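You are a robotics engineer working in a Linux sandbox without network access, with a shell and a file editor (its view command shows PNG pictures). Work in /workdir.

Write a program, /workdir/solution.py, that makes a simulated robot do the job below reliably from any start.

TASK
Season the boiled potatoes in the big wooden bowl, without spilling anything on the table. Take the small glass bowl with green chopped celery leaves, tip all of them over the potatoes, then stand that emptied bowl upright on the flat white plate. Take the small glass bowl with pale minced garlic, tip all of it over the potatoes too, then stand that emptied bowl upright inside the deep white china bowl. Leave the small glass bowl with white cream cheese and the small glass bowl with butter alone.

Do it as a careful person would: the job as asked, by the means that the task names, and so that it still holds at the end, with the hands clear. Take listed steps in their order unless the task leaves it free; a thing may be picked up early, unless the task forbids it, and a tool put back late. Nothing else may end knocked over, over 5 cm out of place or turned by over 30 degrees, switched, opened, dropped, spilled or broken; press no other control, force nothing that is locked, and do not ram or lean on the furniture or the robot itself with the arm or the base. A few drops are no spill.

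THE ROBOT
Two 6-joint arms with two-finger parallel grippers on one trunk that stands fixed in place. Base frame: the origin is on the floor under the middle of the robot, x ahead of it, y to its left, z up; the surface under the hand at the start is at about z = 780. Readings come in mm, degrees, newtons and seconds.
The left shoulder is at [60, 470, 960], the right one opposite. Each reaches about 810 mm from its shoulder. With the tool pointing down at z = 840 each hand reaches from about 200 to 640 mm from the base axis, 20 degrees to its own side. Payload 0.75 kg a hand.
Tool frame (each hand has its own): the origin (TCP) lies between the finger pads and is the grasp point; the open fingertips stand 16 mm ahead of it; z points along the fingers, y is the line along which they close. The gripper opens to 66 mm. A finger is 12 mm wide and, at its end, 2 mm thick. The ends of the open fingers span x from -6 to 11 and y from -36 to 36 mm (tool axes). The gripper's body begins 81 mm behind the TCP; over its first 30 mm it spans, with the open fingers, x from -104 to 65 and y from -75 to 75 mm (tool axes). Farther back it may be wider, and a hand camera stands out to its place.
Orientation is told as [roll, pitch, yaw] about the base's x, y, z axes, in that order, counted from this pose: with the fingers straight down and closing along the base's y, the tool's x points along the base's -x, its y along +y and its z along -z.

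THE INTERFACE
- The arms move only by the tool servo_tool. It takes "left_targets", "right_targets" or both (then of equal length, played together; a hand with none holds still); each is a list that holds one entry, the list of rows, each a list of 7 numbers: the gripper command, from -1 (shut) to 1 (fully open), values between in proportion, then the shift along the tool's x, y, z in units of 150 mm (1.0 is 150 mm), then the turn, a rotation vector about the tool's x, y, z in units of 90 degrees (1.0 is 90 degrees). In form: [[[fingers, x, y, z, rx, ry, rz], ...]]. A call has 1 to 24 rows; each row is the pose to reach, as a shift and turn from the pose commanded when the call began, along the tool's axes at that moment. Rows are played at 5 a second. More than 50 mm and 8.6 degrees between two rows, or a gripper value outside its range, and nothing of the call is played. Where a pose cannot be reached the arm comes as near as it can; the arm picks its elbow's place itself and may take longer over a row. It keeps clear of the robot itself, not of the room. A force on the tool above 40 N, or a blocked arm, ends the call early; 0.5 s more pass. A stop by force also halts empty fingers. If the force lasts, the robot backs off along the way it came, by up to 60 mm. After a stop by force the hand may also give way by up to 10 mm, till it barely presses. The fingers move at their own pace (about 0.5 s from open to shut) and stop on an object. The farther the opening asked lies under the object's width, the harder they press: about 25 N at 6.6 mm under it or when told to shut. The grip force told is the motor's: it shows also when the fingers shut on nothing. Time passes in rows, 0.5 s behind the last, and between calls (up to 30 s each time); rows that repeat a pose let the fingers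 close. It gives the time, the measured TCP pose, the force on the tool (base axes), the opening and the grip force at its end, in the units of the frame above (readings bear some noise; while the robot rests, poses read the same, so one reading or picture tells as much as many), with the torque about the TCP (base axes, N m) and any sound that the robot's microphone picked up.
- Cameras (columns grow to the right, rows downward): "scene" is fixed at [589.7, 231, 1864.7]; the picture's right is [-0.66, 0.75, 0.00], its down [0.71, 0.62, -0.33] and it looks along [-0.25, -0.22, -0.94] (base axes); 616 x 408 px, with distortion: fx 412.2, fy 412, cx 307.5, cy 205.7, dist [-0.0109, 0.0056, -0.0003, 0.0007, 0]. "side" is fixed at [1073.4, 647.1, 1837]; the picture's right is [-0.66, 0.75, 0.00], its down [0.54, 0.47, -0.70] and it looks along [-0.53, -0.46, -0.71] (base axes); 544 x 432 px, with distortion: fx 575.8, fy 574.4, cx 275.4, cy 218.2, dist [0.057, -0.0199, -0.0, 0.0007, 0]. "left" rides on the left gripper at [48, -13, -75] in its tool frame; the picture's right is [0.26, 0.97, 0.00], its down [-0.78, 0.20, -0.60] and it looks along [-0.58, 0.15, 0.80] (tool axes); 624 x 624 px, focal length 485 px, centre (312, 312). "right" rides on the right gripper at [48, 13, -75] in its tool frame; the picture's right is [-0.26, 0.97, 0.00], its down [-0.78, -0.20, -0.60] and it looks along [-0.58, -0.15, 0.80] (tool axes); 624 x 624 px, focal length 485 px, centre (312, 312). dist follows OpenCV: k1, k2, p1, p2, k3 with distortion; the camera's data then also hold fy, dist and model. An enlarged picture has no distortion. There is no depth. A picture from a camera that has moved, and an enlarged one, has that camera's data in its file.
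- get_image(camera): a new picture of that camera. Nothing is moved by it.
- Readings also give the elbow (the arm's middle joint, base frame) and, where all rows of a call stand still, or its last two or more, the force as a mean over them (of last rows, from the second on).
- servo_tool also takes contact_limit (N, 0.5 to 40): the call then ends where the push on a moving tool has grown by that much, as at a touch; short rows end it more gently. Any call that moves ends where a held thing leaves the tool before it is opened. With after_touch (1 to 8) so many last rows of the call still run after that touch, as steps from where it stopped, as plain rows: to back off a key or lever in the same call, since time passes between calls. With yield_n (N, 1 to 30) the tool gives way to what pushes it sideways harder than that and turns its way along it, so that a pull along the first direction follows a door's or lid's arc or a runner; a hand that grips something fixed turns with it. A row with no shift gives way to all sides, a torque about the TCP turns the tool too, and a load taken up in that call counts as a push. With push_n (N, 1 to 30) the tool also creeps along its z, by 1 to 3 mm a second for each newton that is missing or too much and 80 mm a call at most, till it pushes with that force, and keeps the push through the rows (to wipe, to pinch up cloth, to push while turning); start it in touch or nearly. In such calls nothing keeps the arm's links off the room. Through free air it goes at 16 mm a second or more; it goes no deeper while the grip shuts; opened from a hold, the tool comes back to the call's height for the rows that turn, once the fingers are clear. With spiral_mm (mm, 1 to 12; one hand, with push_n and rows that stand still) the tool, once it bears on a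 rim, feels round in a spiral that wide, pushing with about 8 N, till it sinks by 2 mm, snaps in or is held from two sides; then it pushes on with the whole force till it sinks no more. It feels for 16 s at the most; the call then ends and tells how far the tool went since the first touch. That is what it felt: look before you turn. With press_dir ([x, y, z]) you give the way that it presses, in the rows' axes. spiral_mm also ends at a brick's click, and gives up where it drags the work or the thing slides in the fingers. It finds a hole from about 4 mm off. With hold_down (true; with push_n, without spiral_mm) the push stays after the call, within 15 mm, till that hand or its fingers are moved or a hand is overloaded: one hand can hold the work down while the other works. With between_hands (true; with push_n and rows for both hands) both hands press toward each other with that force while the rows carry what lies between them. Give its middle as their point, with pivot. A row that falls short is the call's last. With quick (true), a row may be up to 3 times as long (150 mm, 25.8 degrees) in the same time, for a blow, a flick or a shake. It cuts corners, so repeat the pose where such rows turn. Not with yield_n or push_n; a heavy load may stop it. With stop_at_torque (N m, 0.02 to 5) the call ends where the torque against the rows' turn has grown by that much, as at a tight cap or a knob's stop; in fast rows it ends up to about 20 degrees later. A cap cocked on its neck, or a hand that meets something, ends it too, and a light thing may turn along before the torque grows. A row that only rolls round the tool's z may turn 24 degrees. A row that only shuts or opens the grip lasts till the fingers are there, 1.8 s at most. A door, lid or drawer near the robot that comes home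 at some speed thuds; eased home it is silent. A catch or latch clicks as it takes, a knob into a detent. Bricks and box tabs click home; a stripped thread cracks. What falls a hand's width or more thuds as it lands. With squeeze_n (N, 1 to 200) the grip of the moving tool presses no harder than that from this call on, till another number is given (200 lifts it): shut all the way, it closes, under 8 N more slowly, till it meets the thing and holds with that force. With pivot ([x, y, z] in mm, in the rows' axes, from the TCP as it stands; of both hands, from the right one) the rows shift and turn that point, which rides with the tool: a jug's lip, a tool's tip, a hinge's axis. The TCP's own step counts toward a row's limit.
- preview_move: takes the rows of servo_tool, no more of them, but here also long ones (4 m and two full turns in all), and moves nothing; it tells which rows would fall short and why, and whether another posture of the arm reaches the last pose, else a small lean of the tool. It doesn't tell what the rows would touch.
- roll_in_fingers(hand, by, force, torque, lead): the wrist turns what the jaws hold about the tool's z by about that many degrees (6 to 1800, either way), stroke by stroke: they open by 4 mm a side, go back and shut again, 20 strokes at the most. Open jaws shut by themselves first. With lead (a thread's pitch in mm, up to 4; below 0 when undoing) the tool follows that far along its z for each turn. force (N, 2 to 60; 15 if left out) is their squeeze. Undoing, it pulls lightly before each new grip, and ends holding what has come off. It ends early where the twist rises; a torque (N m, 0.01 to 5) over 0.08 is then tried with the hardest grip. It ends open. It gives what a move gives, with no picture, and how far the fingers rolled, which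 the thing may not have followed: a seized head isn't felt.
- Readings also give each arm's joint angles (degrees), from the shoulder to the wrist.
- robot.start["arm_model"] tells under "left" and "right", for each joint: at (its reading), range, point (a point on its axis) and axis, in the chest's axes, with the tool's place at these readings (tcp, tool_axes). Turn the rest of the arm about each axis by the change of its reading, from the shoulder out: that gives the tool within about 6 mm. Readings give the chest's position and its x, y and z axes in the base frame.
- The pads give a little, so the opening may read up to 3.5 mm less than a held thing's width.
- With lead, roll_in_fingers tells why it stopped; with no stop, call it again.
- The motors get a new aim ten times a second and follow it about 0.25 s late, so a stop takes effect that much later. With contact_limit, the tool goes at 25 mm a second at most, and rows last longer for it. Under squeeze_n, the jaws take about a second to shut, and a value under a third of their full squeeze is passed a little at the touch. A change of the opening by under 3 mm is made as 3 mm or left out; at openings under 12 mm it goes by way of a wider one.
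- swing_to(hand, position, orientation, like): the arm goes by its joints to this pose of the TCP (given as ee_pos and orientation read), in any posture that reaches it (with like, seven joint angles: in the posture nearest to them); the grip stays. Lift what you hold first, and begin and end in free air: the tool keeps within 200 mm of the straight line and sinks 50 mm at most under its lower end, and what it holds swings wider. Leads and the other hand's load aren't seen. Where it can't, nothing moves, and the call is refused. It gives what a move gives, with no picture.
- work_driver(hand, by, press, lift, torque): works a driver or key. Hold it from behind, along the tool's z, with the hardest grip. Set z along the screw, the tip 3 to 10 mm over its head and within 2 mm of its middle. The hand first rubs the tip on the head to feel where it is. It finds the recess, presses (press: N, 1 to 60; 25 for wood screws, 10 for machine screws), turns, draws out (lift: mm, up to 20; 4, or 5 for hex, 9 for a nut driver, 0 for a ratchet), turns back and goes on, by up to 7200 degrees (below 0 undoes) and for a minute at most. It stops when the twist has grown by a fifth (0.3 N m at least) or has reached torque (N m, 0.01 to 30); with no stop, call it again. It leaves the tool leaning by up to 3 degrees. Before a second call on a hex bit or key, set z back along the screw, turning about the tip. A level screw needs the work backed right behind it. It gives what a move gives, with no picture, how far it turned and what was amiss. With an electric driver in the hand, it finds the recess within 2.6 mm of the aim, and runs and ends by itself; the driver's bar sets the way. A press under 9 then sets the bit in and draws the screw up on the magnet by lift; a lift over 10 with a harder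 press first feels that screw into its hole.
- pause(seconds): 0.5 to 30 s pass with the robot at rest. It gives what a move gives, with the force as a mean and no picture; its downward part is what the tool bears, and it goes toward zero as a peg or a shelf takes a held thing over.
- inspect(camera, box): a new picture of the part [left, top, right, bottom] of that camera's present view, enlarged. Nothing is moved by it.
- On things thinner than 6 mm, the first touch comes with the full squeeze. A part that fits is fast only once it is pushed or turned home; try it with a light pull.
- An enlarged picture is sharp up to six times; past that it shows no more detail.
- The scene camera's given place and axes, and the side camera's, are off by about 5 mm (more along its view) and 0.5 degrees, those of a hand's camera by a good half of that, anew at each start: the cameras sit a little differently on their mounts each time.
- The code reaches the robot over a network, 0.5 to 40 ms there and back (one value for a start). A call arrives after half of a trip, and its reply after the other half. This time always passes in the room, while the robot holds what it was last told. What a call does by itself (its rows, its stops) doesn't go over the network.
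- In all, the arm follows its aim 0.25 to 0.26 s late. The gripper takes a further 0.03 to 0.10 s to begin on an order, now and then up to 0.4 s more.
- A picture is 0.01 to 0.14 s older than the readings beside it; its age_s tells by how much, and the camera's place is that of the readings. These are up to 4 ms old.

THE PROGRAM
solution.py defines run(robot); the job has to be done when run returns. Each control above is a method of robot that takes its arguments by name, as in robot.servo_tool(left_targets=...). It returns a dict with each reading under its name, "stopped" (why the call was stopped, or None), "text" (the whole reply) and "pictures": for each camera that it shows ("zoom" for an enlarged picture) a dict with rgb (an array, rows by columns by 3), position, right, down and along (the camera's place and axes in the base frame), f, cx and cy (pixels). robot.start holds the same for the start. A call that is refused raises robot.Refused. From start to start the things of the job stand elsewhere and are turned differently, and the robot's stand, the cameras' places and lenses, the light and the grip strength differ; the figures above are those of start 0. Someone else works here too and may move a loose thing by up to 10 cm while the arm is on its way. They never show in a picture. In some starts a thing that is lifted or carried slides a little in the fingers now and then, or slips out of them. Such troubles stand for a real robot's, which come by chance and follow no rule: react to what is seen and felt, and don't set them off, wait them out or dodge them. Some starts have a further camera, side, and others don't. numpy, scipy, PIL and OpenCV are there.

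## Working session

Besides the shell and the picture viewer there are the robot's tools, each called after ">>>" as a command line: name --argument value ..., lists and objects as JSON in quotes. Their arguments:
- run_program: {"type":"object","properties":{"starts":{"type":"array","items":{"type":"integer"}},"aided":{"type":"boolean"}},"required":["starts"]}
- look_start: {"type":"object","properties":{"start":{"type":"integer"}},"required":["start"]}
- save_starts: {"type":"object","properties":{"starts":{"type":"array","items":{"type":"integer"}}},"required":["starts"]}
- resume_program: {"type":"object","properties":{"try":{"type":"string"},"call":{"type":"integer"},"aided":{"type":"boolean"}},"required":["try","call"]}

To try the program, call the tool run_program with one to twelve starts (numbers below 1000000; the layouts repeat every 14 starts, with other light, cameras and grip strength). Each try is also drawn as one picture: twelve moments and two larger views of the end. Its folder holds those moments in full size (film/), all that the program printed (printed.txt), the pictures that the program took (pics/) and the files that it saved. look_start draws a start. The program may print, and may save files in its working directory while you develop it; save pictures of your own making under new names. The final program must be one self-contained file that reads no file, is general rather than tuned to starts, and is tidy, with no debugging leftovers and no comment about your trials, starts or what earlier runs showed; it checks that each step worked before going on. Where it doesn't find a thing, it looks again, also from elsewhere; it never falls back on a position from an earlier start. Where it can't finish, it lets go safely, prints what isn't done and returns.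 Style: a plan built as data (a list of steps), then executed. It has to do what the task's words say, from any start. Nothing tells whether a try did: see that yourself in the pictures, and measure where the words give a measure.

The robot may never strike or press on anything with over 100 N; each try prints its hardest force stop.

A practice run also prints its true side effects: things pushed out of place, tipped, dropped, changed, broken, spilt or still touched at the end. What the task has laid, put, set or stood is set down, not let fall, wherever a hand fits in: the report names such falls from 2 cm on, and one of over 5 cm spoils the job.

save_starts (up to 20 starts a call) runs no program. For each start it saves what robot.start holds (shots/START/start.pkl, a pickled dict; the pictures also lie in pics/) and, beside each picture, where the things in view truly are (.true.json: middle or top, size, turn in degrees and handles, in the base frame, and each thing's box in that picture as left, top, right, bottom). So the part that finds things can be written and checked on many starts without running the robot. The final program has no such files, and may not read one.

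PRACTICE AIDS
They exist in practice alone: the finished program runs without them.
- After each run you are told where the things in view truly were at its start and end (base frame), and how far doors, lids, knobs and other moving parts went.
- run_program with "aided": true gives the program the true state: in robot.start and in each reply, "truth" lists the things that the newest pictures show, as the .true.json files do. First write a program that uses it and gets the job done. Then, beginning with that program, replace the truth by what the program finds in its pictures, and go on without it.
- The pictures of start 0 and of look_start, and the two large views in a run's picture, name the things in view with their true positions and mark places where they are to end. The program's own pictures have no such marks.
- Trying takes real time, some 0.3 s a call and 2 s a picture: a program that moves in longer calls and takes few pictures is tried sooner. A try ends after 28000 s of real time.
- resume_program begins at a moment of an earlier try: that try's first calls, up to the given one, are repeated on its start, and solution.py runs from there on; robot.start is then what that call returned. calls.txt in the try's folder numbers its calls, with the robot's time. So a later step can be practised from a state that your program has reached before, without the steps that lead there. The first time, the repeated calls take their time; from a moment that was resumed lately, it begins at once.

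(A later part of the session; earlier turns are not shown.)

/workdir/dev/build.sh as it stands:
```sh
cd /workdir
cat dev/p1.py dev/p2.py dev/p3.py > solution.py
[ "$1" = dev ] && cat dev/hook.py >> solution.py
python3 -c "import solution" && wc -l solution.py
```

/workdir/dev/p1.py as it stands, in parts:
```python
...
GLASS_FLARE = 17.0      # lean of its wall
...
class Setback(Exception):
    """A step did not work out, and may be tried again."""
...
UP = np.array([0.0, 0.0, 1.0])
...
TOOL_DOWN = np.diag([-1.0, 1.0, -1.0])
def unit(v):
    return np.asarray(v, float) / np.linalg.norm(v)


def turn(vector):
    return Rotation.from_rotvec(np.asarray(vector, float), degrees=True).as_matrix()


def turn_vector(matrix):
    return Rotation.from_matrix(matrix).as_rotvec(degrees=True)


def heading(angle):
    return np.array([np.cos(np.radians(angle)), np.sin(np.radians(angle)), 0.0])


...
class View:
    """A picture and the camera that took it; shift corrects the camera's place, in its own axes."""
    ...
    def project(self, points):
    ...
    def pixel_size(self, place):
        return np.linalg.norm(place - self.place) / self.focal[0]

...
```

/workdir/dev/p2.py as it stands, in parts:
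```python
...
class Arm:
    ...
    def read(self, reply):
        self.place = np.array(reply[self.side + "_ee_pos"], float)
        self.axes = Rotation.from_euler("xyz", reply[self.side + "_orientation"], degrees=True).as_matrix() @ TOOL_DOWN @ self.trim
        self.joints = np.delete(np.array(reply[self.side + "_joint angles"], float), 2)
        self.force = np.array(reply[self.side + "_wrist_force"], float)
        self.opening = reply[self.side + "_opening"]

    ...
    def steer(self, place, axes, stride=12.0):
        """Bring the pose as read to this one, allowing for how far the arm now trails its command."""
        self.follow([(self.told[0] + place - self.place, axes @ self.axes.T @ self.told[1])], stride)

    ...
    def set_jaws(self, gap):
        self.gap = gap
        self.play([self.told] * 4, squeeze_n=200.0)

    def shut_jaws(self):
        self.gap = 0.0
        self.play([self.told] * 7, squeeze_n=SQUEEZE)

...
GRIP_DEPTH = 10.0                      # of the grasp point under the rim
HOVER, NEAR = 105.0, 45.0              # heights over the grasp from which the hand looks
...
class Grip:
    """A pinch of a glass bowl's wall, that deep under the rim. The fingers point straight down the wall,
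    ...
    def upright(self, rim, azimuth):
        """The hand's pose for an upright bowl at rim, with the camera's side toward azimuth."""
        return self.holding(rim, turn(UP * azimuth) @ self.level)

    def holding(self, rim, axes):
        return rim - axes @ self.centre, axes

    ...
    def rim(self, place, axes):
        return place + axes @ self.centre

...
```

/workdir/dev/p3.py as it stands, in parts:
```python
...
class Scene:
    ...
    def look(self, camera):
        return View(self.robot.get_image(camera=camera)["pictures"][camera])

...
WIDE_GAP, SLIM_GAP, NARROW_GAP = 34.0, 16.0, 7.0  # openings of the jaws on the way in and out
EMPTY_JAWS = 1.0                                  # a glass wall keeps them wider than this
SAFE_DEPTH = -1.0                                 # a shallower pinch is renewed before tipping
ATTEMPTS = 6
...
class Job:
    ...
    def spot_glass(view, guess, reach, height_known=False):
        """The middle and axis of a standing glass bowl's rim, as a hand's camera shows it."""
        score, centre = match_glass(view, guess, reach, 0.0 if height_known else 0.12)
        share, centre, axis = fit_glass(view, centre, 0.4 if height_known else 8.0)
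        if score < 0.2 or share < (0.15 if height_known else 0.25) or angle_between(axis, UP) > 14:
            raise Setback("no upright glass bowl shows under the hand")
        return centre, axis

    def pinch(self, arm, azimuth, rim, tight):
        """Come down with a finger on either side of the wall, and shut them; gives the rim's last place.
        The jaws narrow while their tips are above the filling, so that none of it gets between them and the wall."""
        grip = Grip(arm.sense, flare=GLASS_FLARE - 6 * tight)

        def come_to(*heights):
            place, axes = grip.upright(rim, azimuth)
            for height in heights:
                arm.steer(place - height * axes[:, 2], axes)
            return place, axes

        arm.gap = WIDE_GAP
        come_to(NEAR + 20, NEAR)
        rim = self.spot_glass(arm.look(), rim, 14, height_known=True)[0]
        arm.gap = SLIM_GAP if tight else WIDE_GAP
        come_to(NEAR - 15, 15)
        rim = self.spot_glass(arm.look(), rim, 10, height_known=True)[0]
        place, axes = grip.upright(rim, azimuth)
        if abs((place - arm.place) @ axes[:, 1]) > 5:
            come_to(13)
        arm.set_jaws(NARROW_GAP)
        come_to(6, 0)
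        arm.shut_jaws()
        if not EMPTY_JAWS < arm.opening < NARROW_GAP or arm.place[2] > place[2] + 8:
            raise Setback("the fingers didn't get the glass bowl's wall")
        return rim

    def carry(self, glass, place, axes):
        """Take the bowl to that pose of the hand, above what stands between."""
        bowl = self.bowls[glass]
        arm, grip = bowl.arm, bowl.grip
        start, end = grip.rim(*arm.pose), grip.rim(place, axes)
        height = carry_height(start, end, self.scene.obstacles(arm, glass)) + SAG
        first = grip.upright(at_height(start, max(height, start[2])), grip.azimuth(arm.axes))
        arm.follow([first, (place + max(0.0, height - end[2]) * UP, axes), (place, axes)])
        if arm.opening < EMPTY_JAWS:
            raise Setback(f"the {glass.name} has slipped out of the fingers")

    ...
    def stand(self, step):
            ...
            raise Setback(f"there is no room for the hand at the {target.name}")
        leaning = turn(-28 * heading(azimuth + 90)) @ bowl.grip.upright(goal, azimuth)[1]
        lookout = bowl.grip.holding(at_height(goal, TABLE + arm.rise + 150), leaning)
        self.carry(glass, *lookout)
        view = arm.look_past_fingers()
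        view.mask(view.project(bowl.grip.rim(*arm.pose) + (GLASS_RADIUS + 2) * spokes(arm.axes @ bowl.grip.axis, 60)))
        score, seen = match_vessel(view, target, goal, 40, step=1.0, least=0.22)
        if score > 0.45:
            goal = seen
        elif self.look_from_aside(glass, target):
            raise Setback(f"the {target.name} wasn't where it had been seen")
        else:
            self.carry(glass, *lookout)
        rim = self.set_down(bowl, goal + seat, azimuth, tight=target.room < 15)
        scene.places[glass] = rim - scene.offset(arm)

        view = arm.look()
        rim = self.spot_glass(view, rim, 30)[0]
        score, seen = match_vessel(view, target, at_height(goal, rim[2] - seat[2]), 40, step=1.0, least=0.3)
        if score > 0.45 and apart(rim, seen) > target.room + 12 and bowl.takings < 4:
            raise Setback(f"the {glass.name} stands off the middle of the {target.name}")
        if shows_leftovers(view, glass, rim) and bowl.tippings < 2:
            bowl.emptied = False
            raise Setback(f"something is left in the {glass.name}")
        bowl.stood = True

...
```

View /workdir/tmp/a.png

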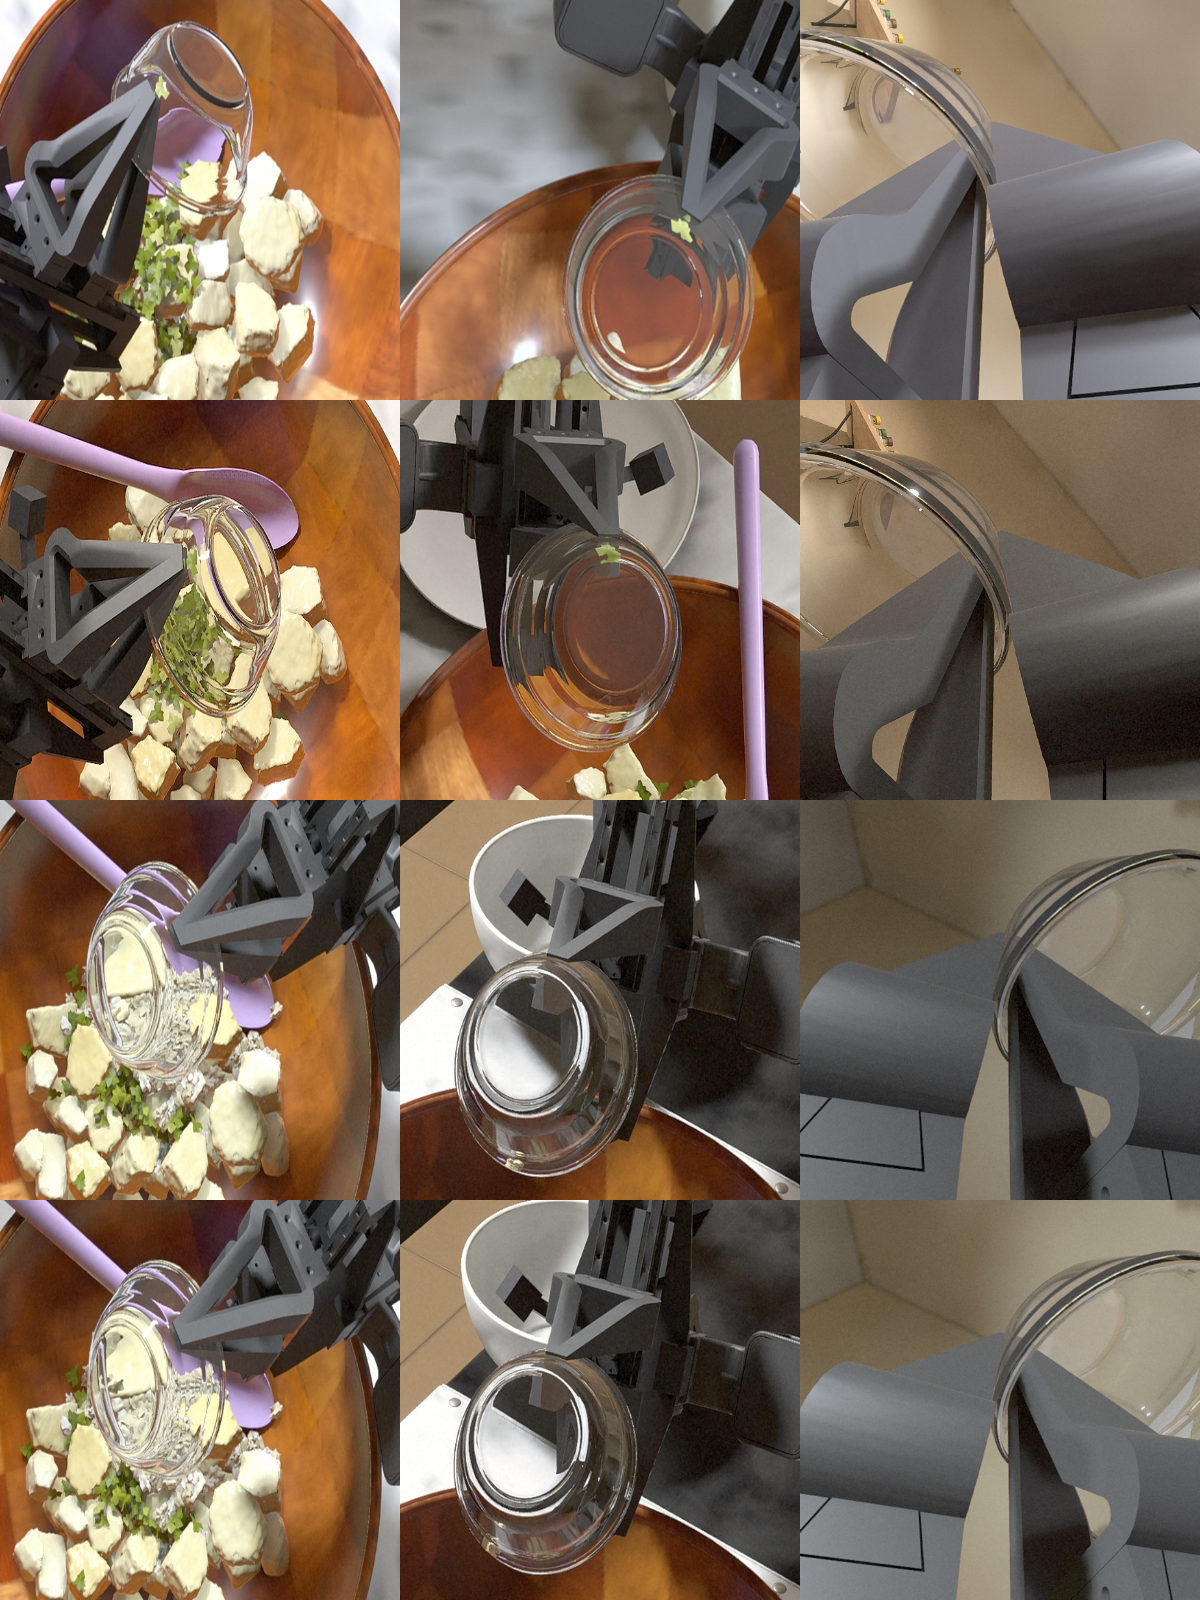

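```bash
cd /workdir; cat > dev/e9.py <<'E'
def run(robot):
    V=open('/workdir/tmp/variants').read().split(); open('/workdir/tmp/variants','w').write(' '.join(V[1:])); v=V[0]; print(v)
    side='right' if robot.start['right_opening']<10 else 'left'; sense=1 if side=='right' else -1
    ax=Rotation.from_euler('xyz',robot.start[side+'_orientation'],degrees=True).as_matrix()@TOOL_DOWN
    p0=np.array(robot.start[side+'_ee_pos']); g=Grip(sense); c=p0+ax@[0,-20*sense,18]; P=[]; rim=g.rim(p0,ax); axis=ax@g.axis
    def go(poses,**k):
        r=robot.servo_tool(**{side+'_targets':[[[-1,*(ax.T@(p-p0)/150).tolist(),*(turn_vector(ax.T@r)/90).tolist()] for p,r in poses]]},**k); print(r['stopped'],r[side+'_joint angles'])
    def pic():
        w=View(robot.get_image(camera='side')['pictures']['side']); u=w.project(c); h=75/w.pixel_size(c)
        P.append(robot.inspect(camera='side',box=[int(v) for v in (*(u-h),*(u+h))])['pictures']['zoom']['rgb'])
    pic()
    for v in v.split(','):
        if v=='shake': go([(p0+l*UP,ax) for l in (45,0,45,0,45,0,0)])
        if v=='side': d=unit(np.cross(axis,UP)); go([(p0+l*d,ax) for l in (20,-20,20,-20,20,-20,0,0)])
        if v=='spin': go([g.holding(rim,turn(axis*a)@ax) for a in (8,16,24,16,8,0,-8,-16,-24,-16,-8,0)])
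        if v=='tilt': d=unit(np.cross(UP,axis)); go([g.holding(rim+a*2*UP,turn(d*a)@ax) for a in (7,14,21,21,14,7,0)])
        if v=='roll': go([(p0,turn(ax[:,2]*a)@ax) for a in (12,-12,12,-12,12,-12,0,0)])
        pic()
    cv2.imwrite('z.png',np.hstack([cv2.resize((255*(np.asarray(p)/255.)**0.7).astype(np.uint8)[:,:,::-1],(300,300)) for p in P]))
E
cat dev/p1.py dev/p2.py dev/e9.py > solution.py; echo shake,side,spin roll,tilt,spin spin,tilt,shake > tmp/variants
```

```text
(no output)
```

>>> resume_program --try "026_start31" --call 68

```text
start 31: the program ran to its end; ended at 126 s after 11 calls; force stops 0; side effects: garlic bowl tipped; garlic bowl is still touched; picture: runs/031_start31/film.png
truly, at the start (base frame, mm): small glass bowl middle [550.0, -230.0, 801.0], turned -90.0 degrees; wooden bowl middle [530.0, 0.0, 822.0], turned -90.0 degrees; side plate middle [395.0, -240.0, 790.0], turned -90.0 degrees; small glass bowl middle [545.0, 264.0, 801.0], turned 3.0 degrees; serving dish middle [366.0, 296.0, 814.0], turned -111.0 degrees; serving spoon middle [434.0, -4.0, 845.0], turned -134.0 degrees; potato piece middle [457.0, 11.0, 798.0], turned -89.0 degrees; potato piece middle [481.0, -2.0, 815.0], turned -97.0 degrees; potato piece middle [473.0, -19.0, 798.0], turned -93.0 degrees; potato piece middle [487.0, -59.0, 800.0], turned -90.0 degrees; potato piece middle [509.0, -40.0, 814.0], turned -89.0 degrees; potato piece middle [471.0, 25.0, 795.0], turned -89.0 degrees; potato piece middle [504.0, -75.0, 801.0], turned -92.0 degrees; potato piece middle [520.0, 45.0, 814.0], turned -86.0 degrees; potato piece middle [482.0, 5.0, 796.0], turned -92.0 degrees; potato piece middle [494.0, -38.0, 794.0], turned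 -98.0 degrees
truly, at the end (base frame, mm): small glass bowl middle [401.0, -245.0, 807.0], turned -66.0 degrees; wooden bowl middle [530.0, 0.0, 822.0], turned -90.0 degrees; side plate middle [395.0, -240.0, 790.0], turned -90.0 degrees; small glass bowl middle [510.0, -7.0, 975.0], turned -136.0 degrees; serving dish middle [366.0, 296.0, 814.0], turned -111.0 degrees; serving spoon middle [435.0, -4.0, 845.0], turned -134.0 degrees; potato piece middle [520.0, 45.0, 814.0], turned -86.0 degrees; potato piece middle [481.0, -3.0, 814.0], turned -98.0 degrees; potato piece middle [546.0, 2.0, 813.0], turned -90.0 degrees; potato piece middle [569.0, 48.0, 816.0], turned -81.0 degrees; potato piece middle [534.0, 22.0, 808.0], turned -97.0 degrees; potato piece middle [574.0, 9.0, 819.0], turned -89.0 degrees; potato piece middle [509.0, -41.0, 813.0], turned -89.0 degrees; potato piece middle [558.0, -22.0, 815.0], turned -89.0 degrees; potato piece middle [540.0, -38.0, 814.0], turned -91.0 degrees; potato piece middle [457.0, 11.0, 798.0], turned -88.0 degrees
shake,side,spin
None [32.7, 49.7, 0.0, 81.4, 144.4, 83.0, -64.4]
None [33.0, 50.9, 0.0, 81.9, 144.8, 83.5, -64.9]
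None [32.8, 51.0, 0.0, 81.9, 144.6, 83.3, -64.8]
```

>>> resume_program --try "026_start31" --call 68

```text
start 31: the program ran to its end; ended at 126 s after 11 calls; force stops 0; side effects: garlic bowl tipped; garlic bowl is still touched; picture: runs/032_start31/film.png
truly, at the start (base frame, mm): small glass bowl middle [550.0, -230.0, 801.0], turned -90.0 degrees; wooden bowl middle [530.0, 0.0, 822.0], turned -90.0 degrees; side plate middle [395.0, -240.0, 790.0], turned -90.0 degrees; small glass bowl middle [545.0, 264.0, 801.0], turned 3.0 degrees; serving dish middle [366.0, 296.0, 814.0], turned -111.0 degrees; serving spoon middle [434.0, -4.0, 845.0], turned -134.0 degrees; potato piece middle [457.0, 11.0, 798.0], turned -89.0 degrees; potato piece middle [481.0, -2.0, 815.0], turned -97.0 degrees; potato piece middle [473.0, -19.0, 798.0], turned -93.0 degrees; potato piece middle [487.0, -59.0, 800.0], turned -90.0 degrees; potato piece middle [509.0, -40.0, 814.0], turned -89.0 degrees; potato piece middle [471.0, 25.0, 795.0], turned -89.0 degrees; potato piece middle [504.0, -75.0, 801.0], turned -92.0 degrees; potato piece middle [520.0, 45.0, 814.0], turned -86.0 degrees; potato piece middle [482.0, 5.0, 796.0], turned -92.0 degrees; potato piece middle [494.0, -38.0, 794.0], turned -98.0 degrees
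truly, at the end (base frame, mm): small glass bowl middle [401.0, -245.0, 807.0], turned -66.0 degrees; wooden bowl middle [530.0, 0.0, 822.0], turned -90.0 degrees; side plate middle [395.0, -240.0, 790.0], turned -90.0 degrees; small glass bowl middle [510.0, -7.0, 976.0], turned -134.0 degrees; serving dish middle [366.0, 296.0, 814.0], turned -111.0 degrees; serving spoon middle [435.0, -4.0, 845.0], turned -134.0 degrees; potato piece middle [520.0, 45.0, 814.0], turned -86.0 degrees; potato piece middle [481.0, -2.0, 814.0], turned -98.0 degrees; potato piece middle [546.0, 2.0, 813.0], turned -90.0 degrees; potato piece middle [569.0, 48.0, 816.0], turned -81.0 degrees; potato piece middle [534.0, 22.0, 808.0], turned -97.0 degrees; potato piece middle [574.0, 9.0, 819.0], turned -89.0 degrees; potato piece middle [509.0, -41.0, 813.0], turned -89.0 degrees; potato piece middle [558.0, -22.0, 815.0], turned -89.0 degrees; potato piece middle [540.0, -38.0, 814.0], turned -91.0 degrees; potato piece middle [457.0, 11.0, 798.0], turned -88.0 degrees
roll,tilt,spin
None [32.6, 50.2, 0.0, 81.2, 144.4, 83.2, -64.1]
None [32.9, 52.6, 0.0, 80.5, 144.8, 83.7, -64.6]
None [32.8, 50.9, 0.0, 81.9, 144.7, 83.3, -65.0]
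```

>>> resume_program --try "026_start35" --call 27

```text
start 35: the program ran to its end; ended at 53 s after 11 calls; force stops 0; side effects: herb bowl tipped; herb bowl is still touched; picture: runs/033_start35/film.png
truly, at the start (base frame, mm): small glass bowl middle [600.0, -230.0, 801.0], turned -90.0 degrees; wooden bowl middle [580.0, 0.0, 822.0], turned -90.0 degrees; side plate middle [445.0, -240.0, 790.0], turned -90.0 degrees; small glass bowl middle [588.0, 363.0, 801.0], turned -141.0 degrees; serving dish middle [407.0, 279.0, 814.0], turned -162.0 degrees; serving spoon middle [484.0, -4.0, 845.0], turned -134.0 degrees; potato piece middle [507.0, 11.0, 798.0], turned -89.0 degrees; potato piece middle [521.0, 25.0, 795.0], turned -89.0 degrees; potato piece middle [531.0, -2.0, 815.0], turned -97.0 degrees; potato piece middle [523.0, -19.0, 798.0], turned -93.0 degrees; potato piece middle [532.0, 5.0, 796.0], turned -92.0 degrees; potato piece middle [570.0, 45.0, 814.0], turned -86.0 degrees; potato piece middle [552.0, 24.0, 797.0], turned -91.0 degrees; potato piece middle [563.0, 0.0, 811.0], turned -85.0 degrees; potato piece middle [548.0, -21.0, 794.0], turned -89.0 degrees; potato piece middle [559.0, -40.0, 814.0], turned -89.0 degrees
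truly, at the end (base frame, mm): small glass bowl middle [553.0, 19.0, 985.0], turned 176.0 degrees; wooden bowl middle [568.0, -4.0, 822.0], turned -84.0 degrees; side plate middle [445.0, -240.0, 790.0], turned -90.0 degrees; small glass bowl middle [588.0, 363.0, 801.0], turned -141.0 degrees; serving dish middle [407.0, 279.0, 814.0], turned -162.0 degrees; serving spoon middle [474.0, -18.0, 845.0], turned -128.0 degrees; potato piece middle [519.0, -13.0, 814.0], turned -94.0 degrees; potato piece middle [551.0, -7.0, 811.0], turned -78.0 degrees; potato piece middle [551.0, -48.0, 813.0], turned -84.0 degrees; potato piece middle [553.0, 39.0, 814.0], turned -77.0 degrees; potato piece middle [583.0, -2.0, 812.0], turned -84.0 degrees; potato piece middle [582.0, -42.0, 815.0], turned -84.0 degrees; potato piece middle [569.0, 17.0, 808.0], turned -93.0 degrees; potato piece middle [597.0, -25.0, 815.0], turned -82.0 degrees; potato piece middle [575.0, -66.0, 814.0], turned -76.0 degrees; potato piece middle [611.0, 10.0, 818.0], turned -79.0 degrees
spin,tilt,shake
None [35.3, 56.3, 0.0, 75.2, 158.8, 79.6, -91.7]
None [35.7, 57.0, 0.0, 74.7, 159.5, 80.2, -92.3]
None [35.5, 54.4, 0.0, 76.0, 159.1, 79.5, -92.0]
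```

```bash
cd /workdir; python3 - <<'E'
import cv2,glob,numpy as np
ims=[cv2.imread(f) for f in sorted(glob.glob('runs/0[23]*/z.png'))[-3:]]
cv2.imwrite('tmp/a.png',np.vstack(ims))
E
```

```text
(no output)
```

View /workdir/tmp/a.png

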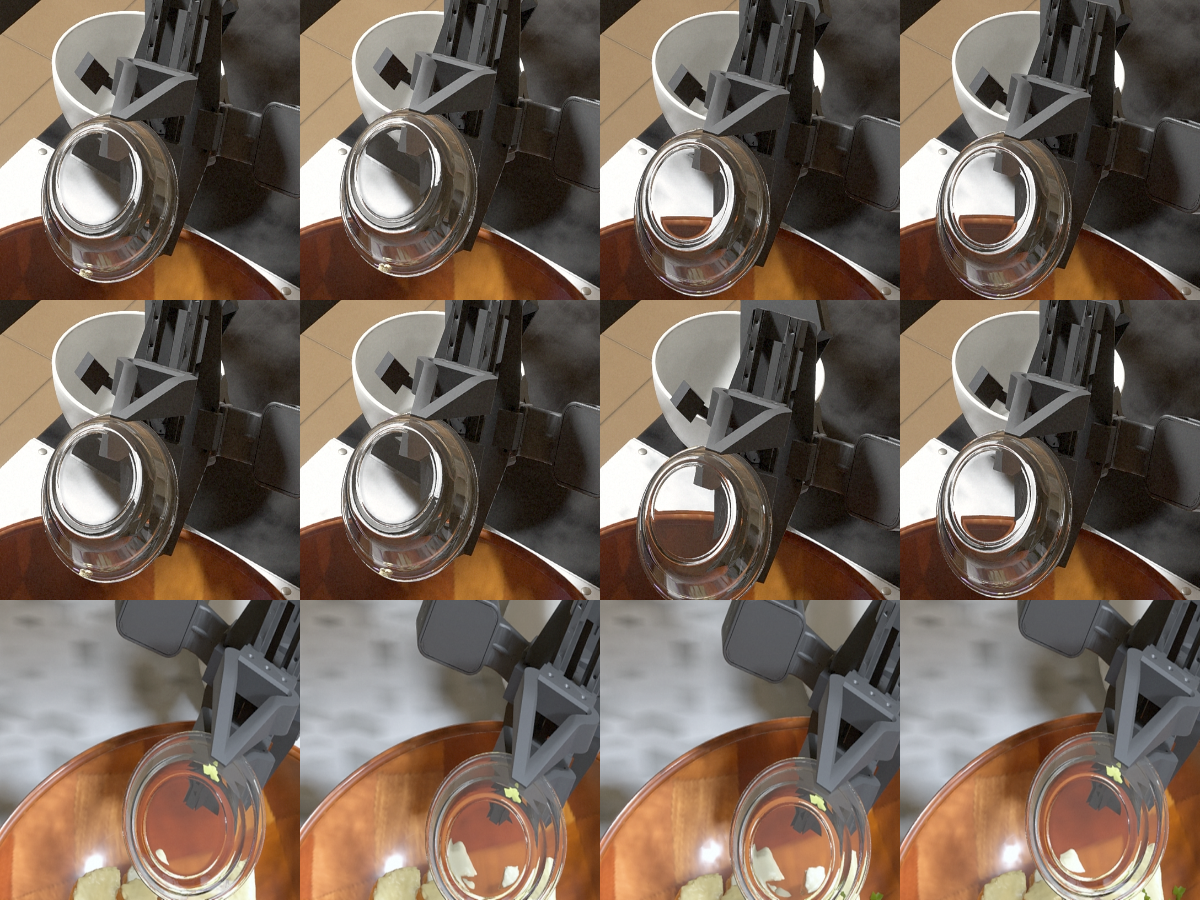

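```bash
cd /workdir; python3 - <<'E'
p=open('dev/p3.py').read()
old=p[p.index("    def pinch(self"):p.index("    def carry(self")]
new='''    def pinch(self, arm, azimuth, rim, tight):
        """Come down with a finger on either side of the wall, and shut them; gives the rim's last seen place.
        The jaws narrow above the filling and the inner finger brushes down the wall, so that nothing gets between."""
        grip = Grip(arm.sense, flare=GLASS_FLARE - 6 * tight)
        outward = heading(azimuth - 90 * arm.sense)

        def come_to(height, brush=0.0):
            place, axes = grip.upright(rim + brush * outward, azimuth)
            arm.steer(place - height * axes[:, 2], axes)

        arm.gap = WIDE_GAP
        come_to(NEAR + 20)
        come_to(NEAR)
        rim = self.spot_glass(arm.look(), rim, 14, height_known=True)[0]
        arm.gap = SLIM_GAP if tight else WIDE_GAP
        come_to(NEAR - 15)
        come_to(17)
        rim = self.spot_glass(arm.look(), rim, 10, height_known=True)[0]
        brush = 0.0 if tight else BRUSH
        come_to(13, brush / 2)
        arm.set_jaws(NARROW_GAP)
        come_to(6, brush * 3 / 4)
        come_to(0, brush)
        arm.shut_jaws()
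        if not EMPTY_JAWS < arm.opening < NARROW_GAP or rim[2] - arm.place[2] < GRIP_DEPTH - 8:
            raise Setback("the fingers didn't get the glass bowl's wall")
        return rim

'''
p=p.replace(old,new)
p=p.replace('''SAFE_DEPTH = -1.0 ''','''BRUSH = 6.0                                       # how far the inner finger draws a bowl toward itself
LEAN_ERROR = 5.0                                  # a leaning hand's camera shows things that much too far ahead
SAFE_DEPTH = -1.0 ''')
p=p.replace("            goal = seen\n","            goal = seen - LEAN_ERROR * heading(azimuth)\n")
p=p.replace("and bowl.tippings < 2:","and bowl.tippings < (2 if target.room < 15 else 3):")
open('dev/p3.py','w').write(p)
E
sh dev/build.sh dev
```

```text
1151 solution.py
```

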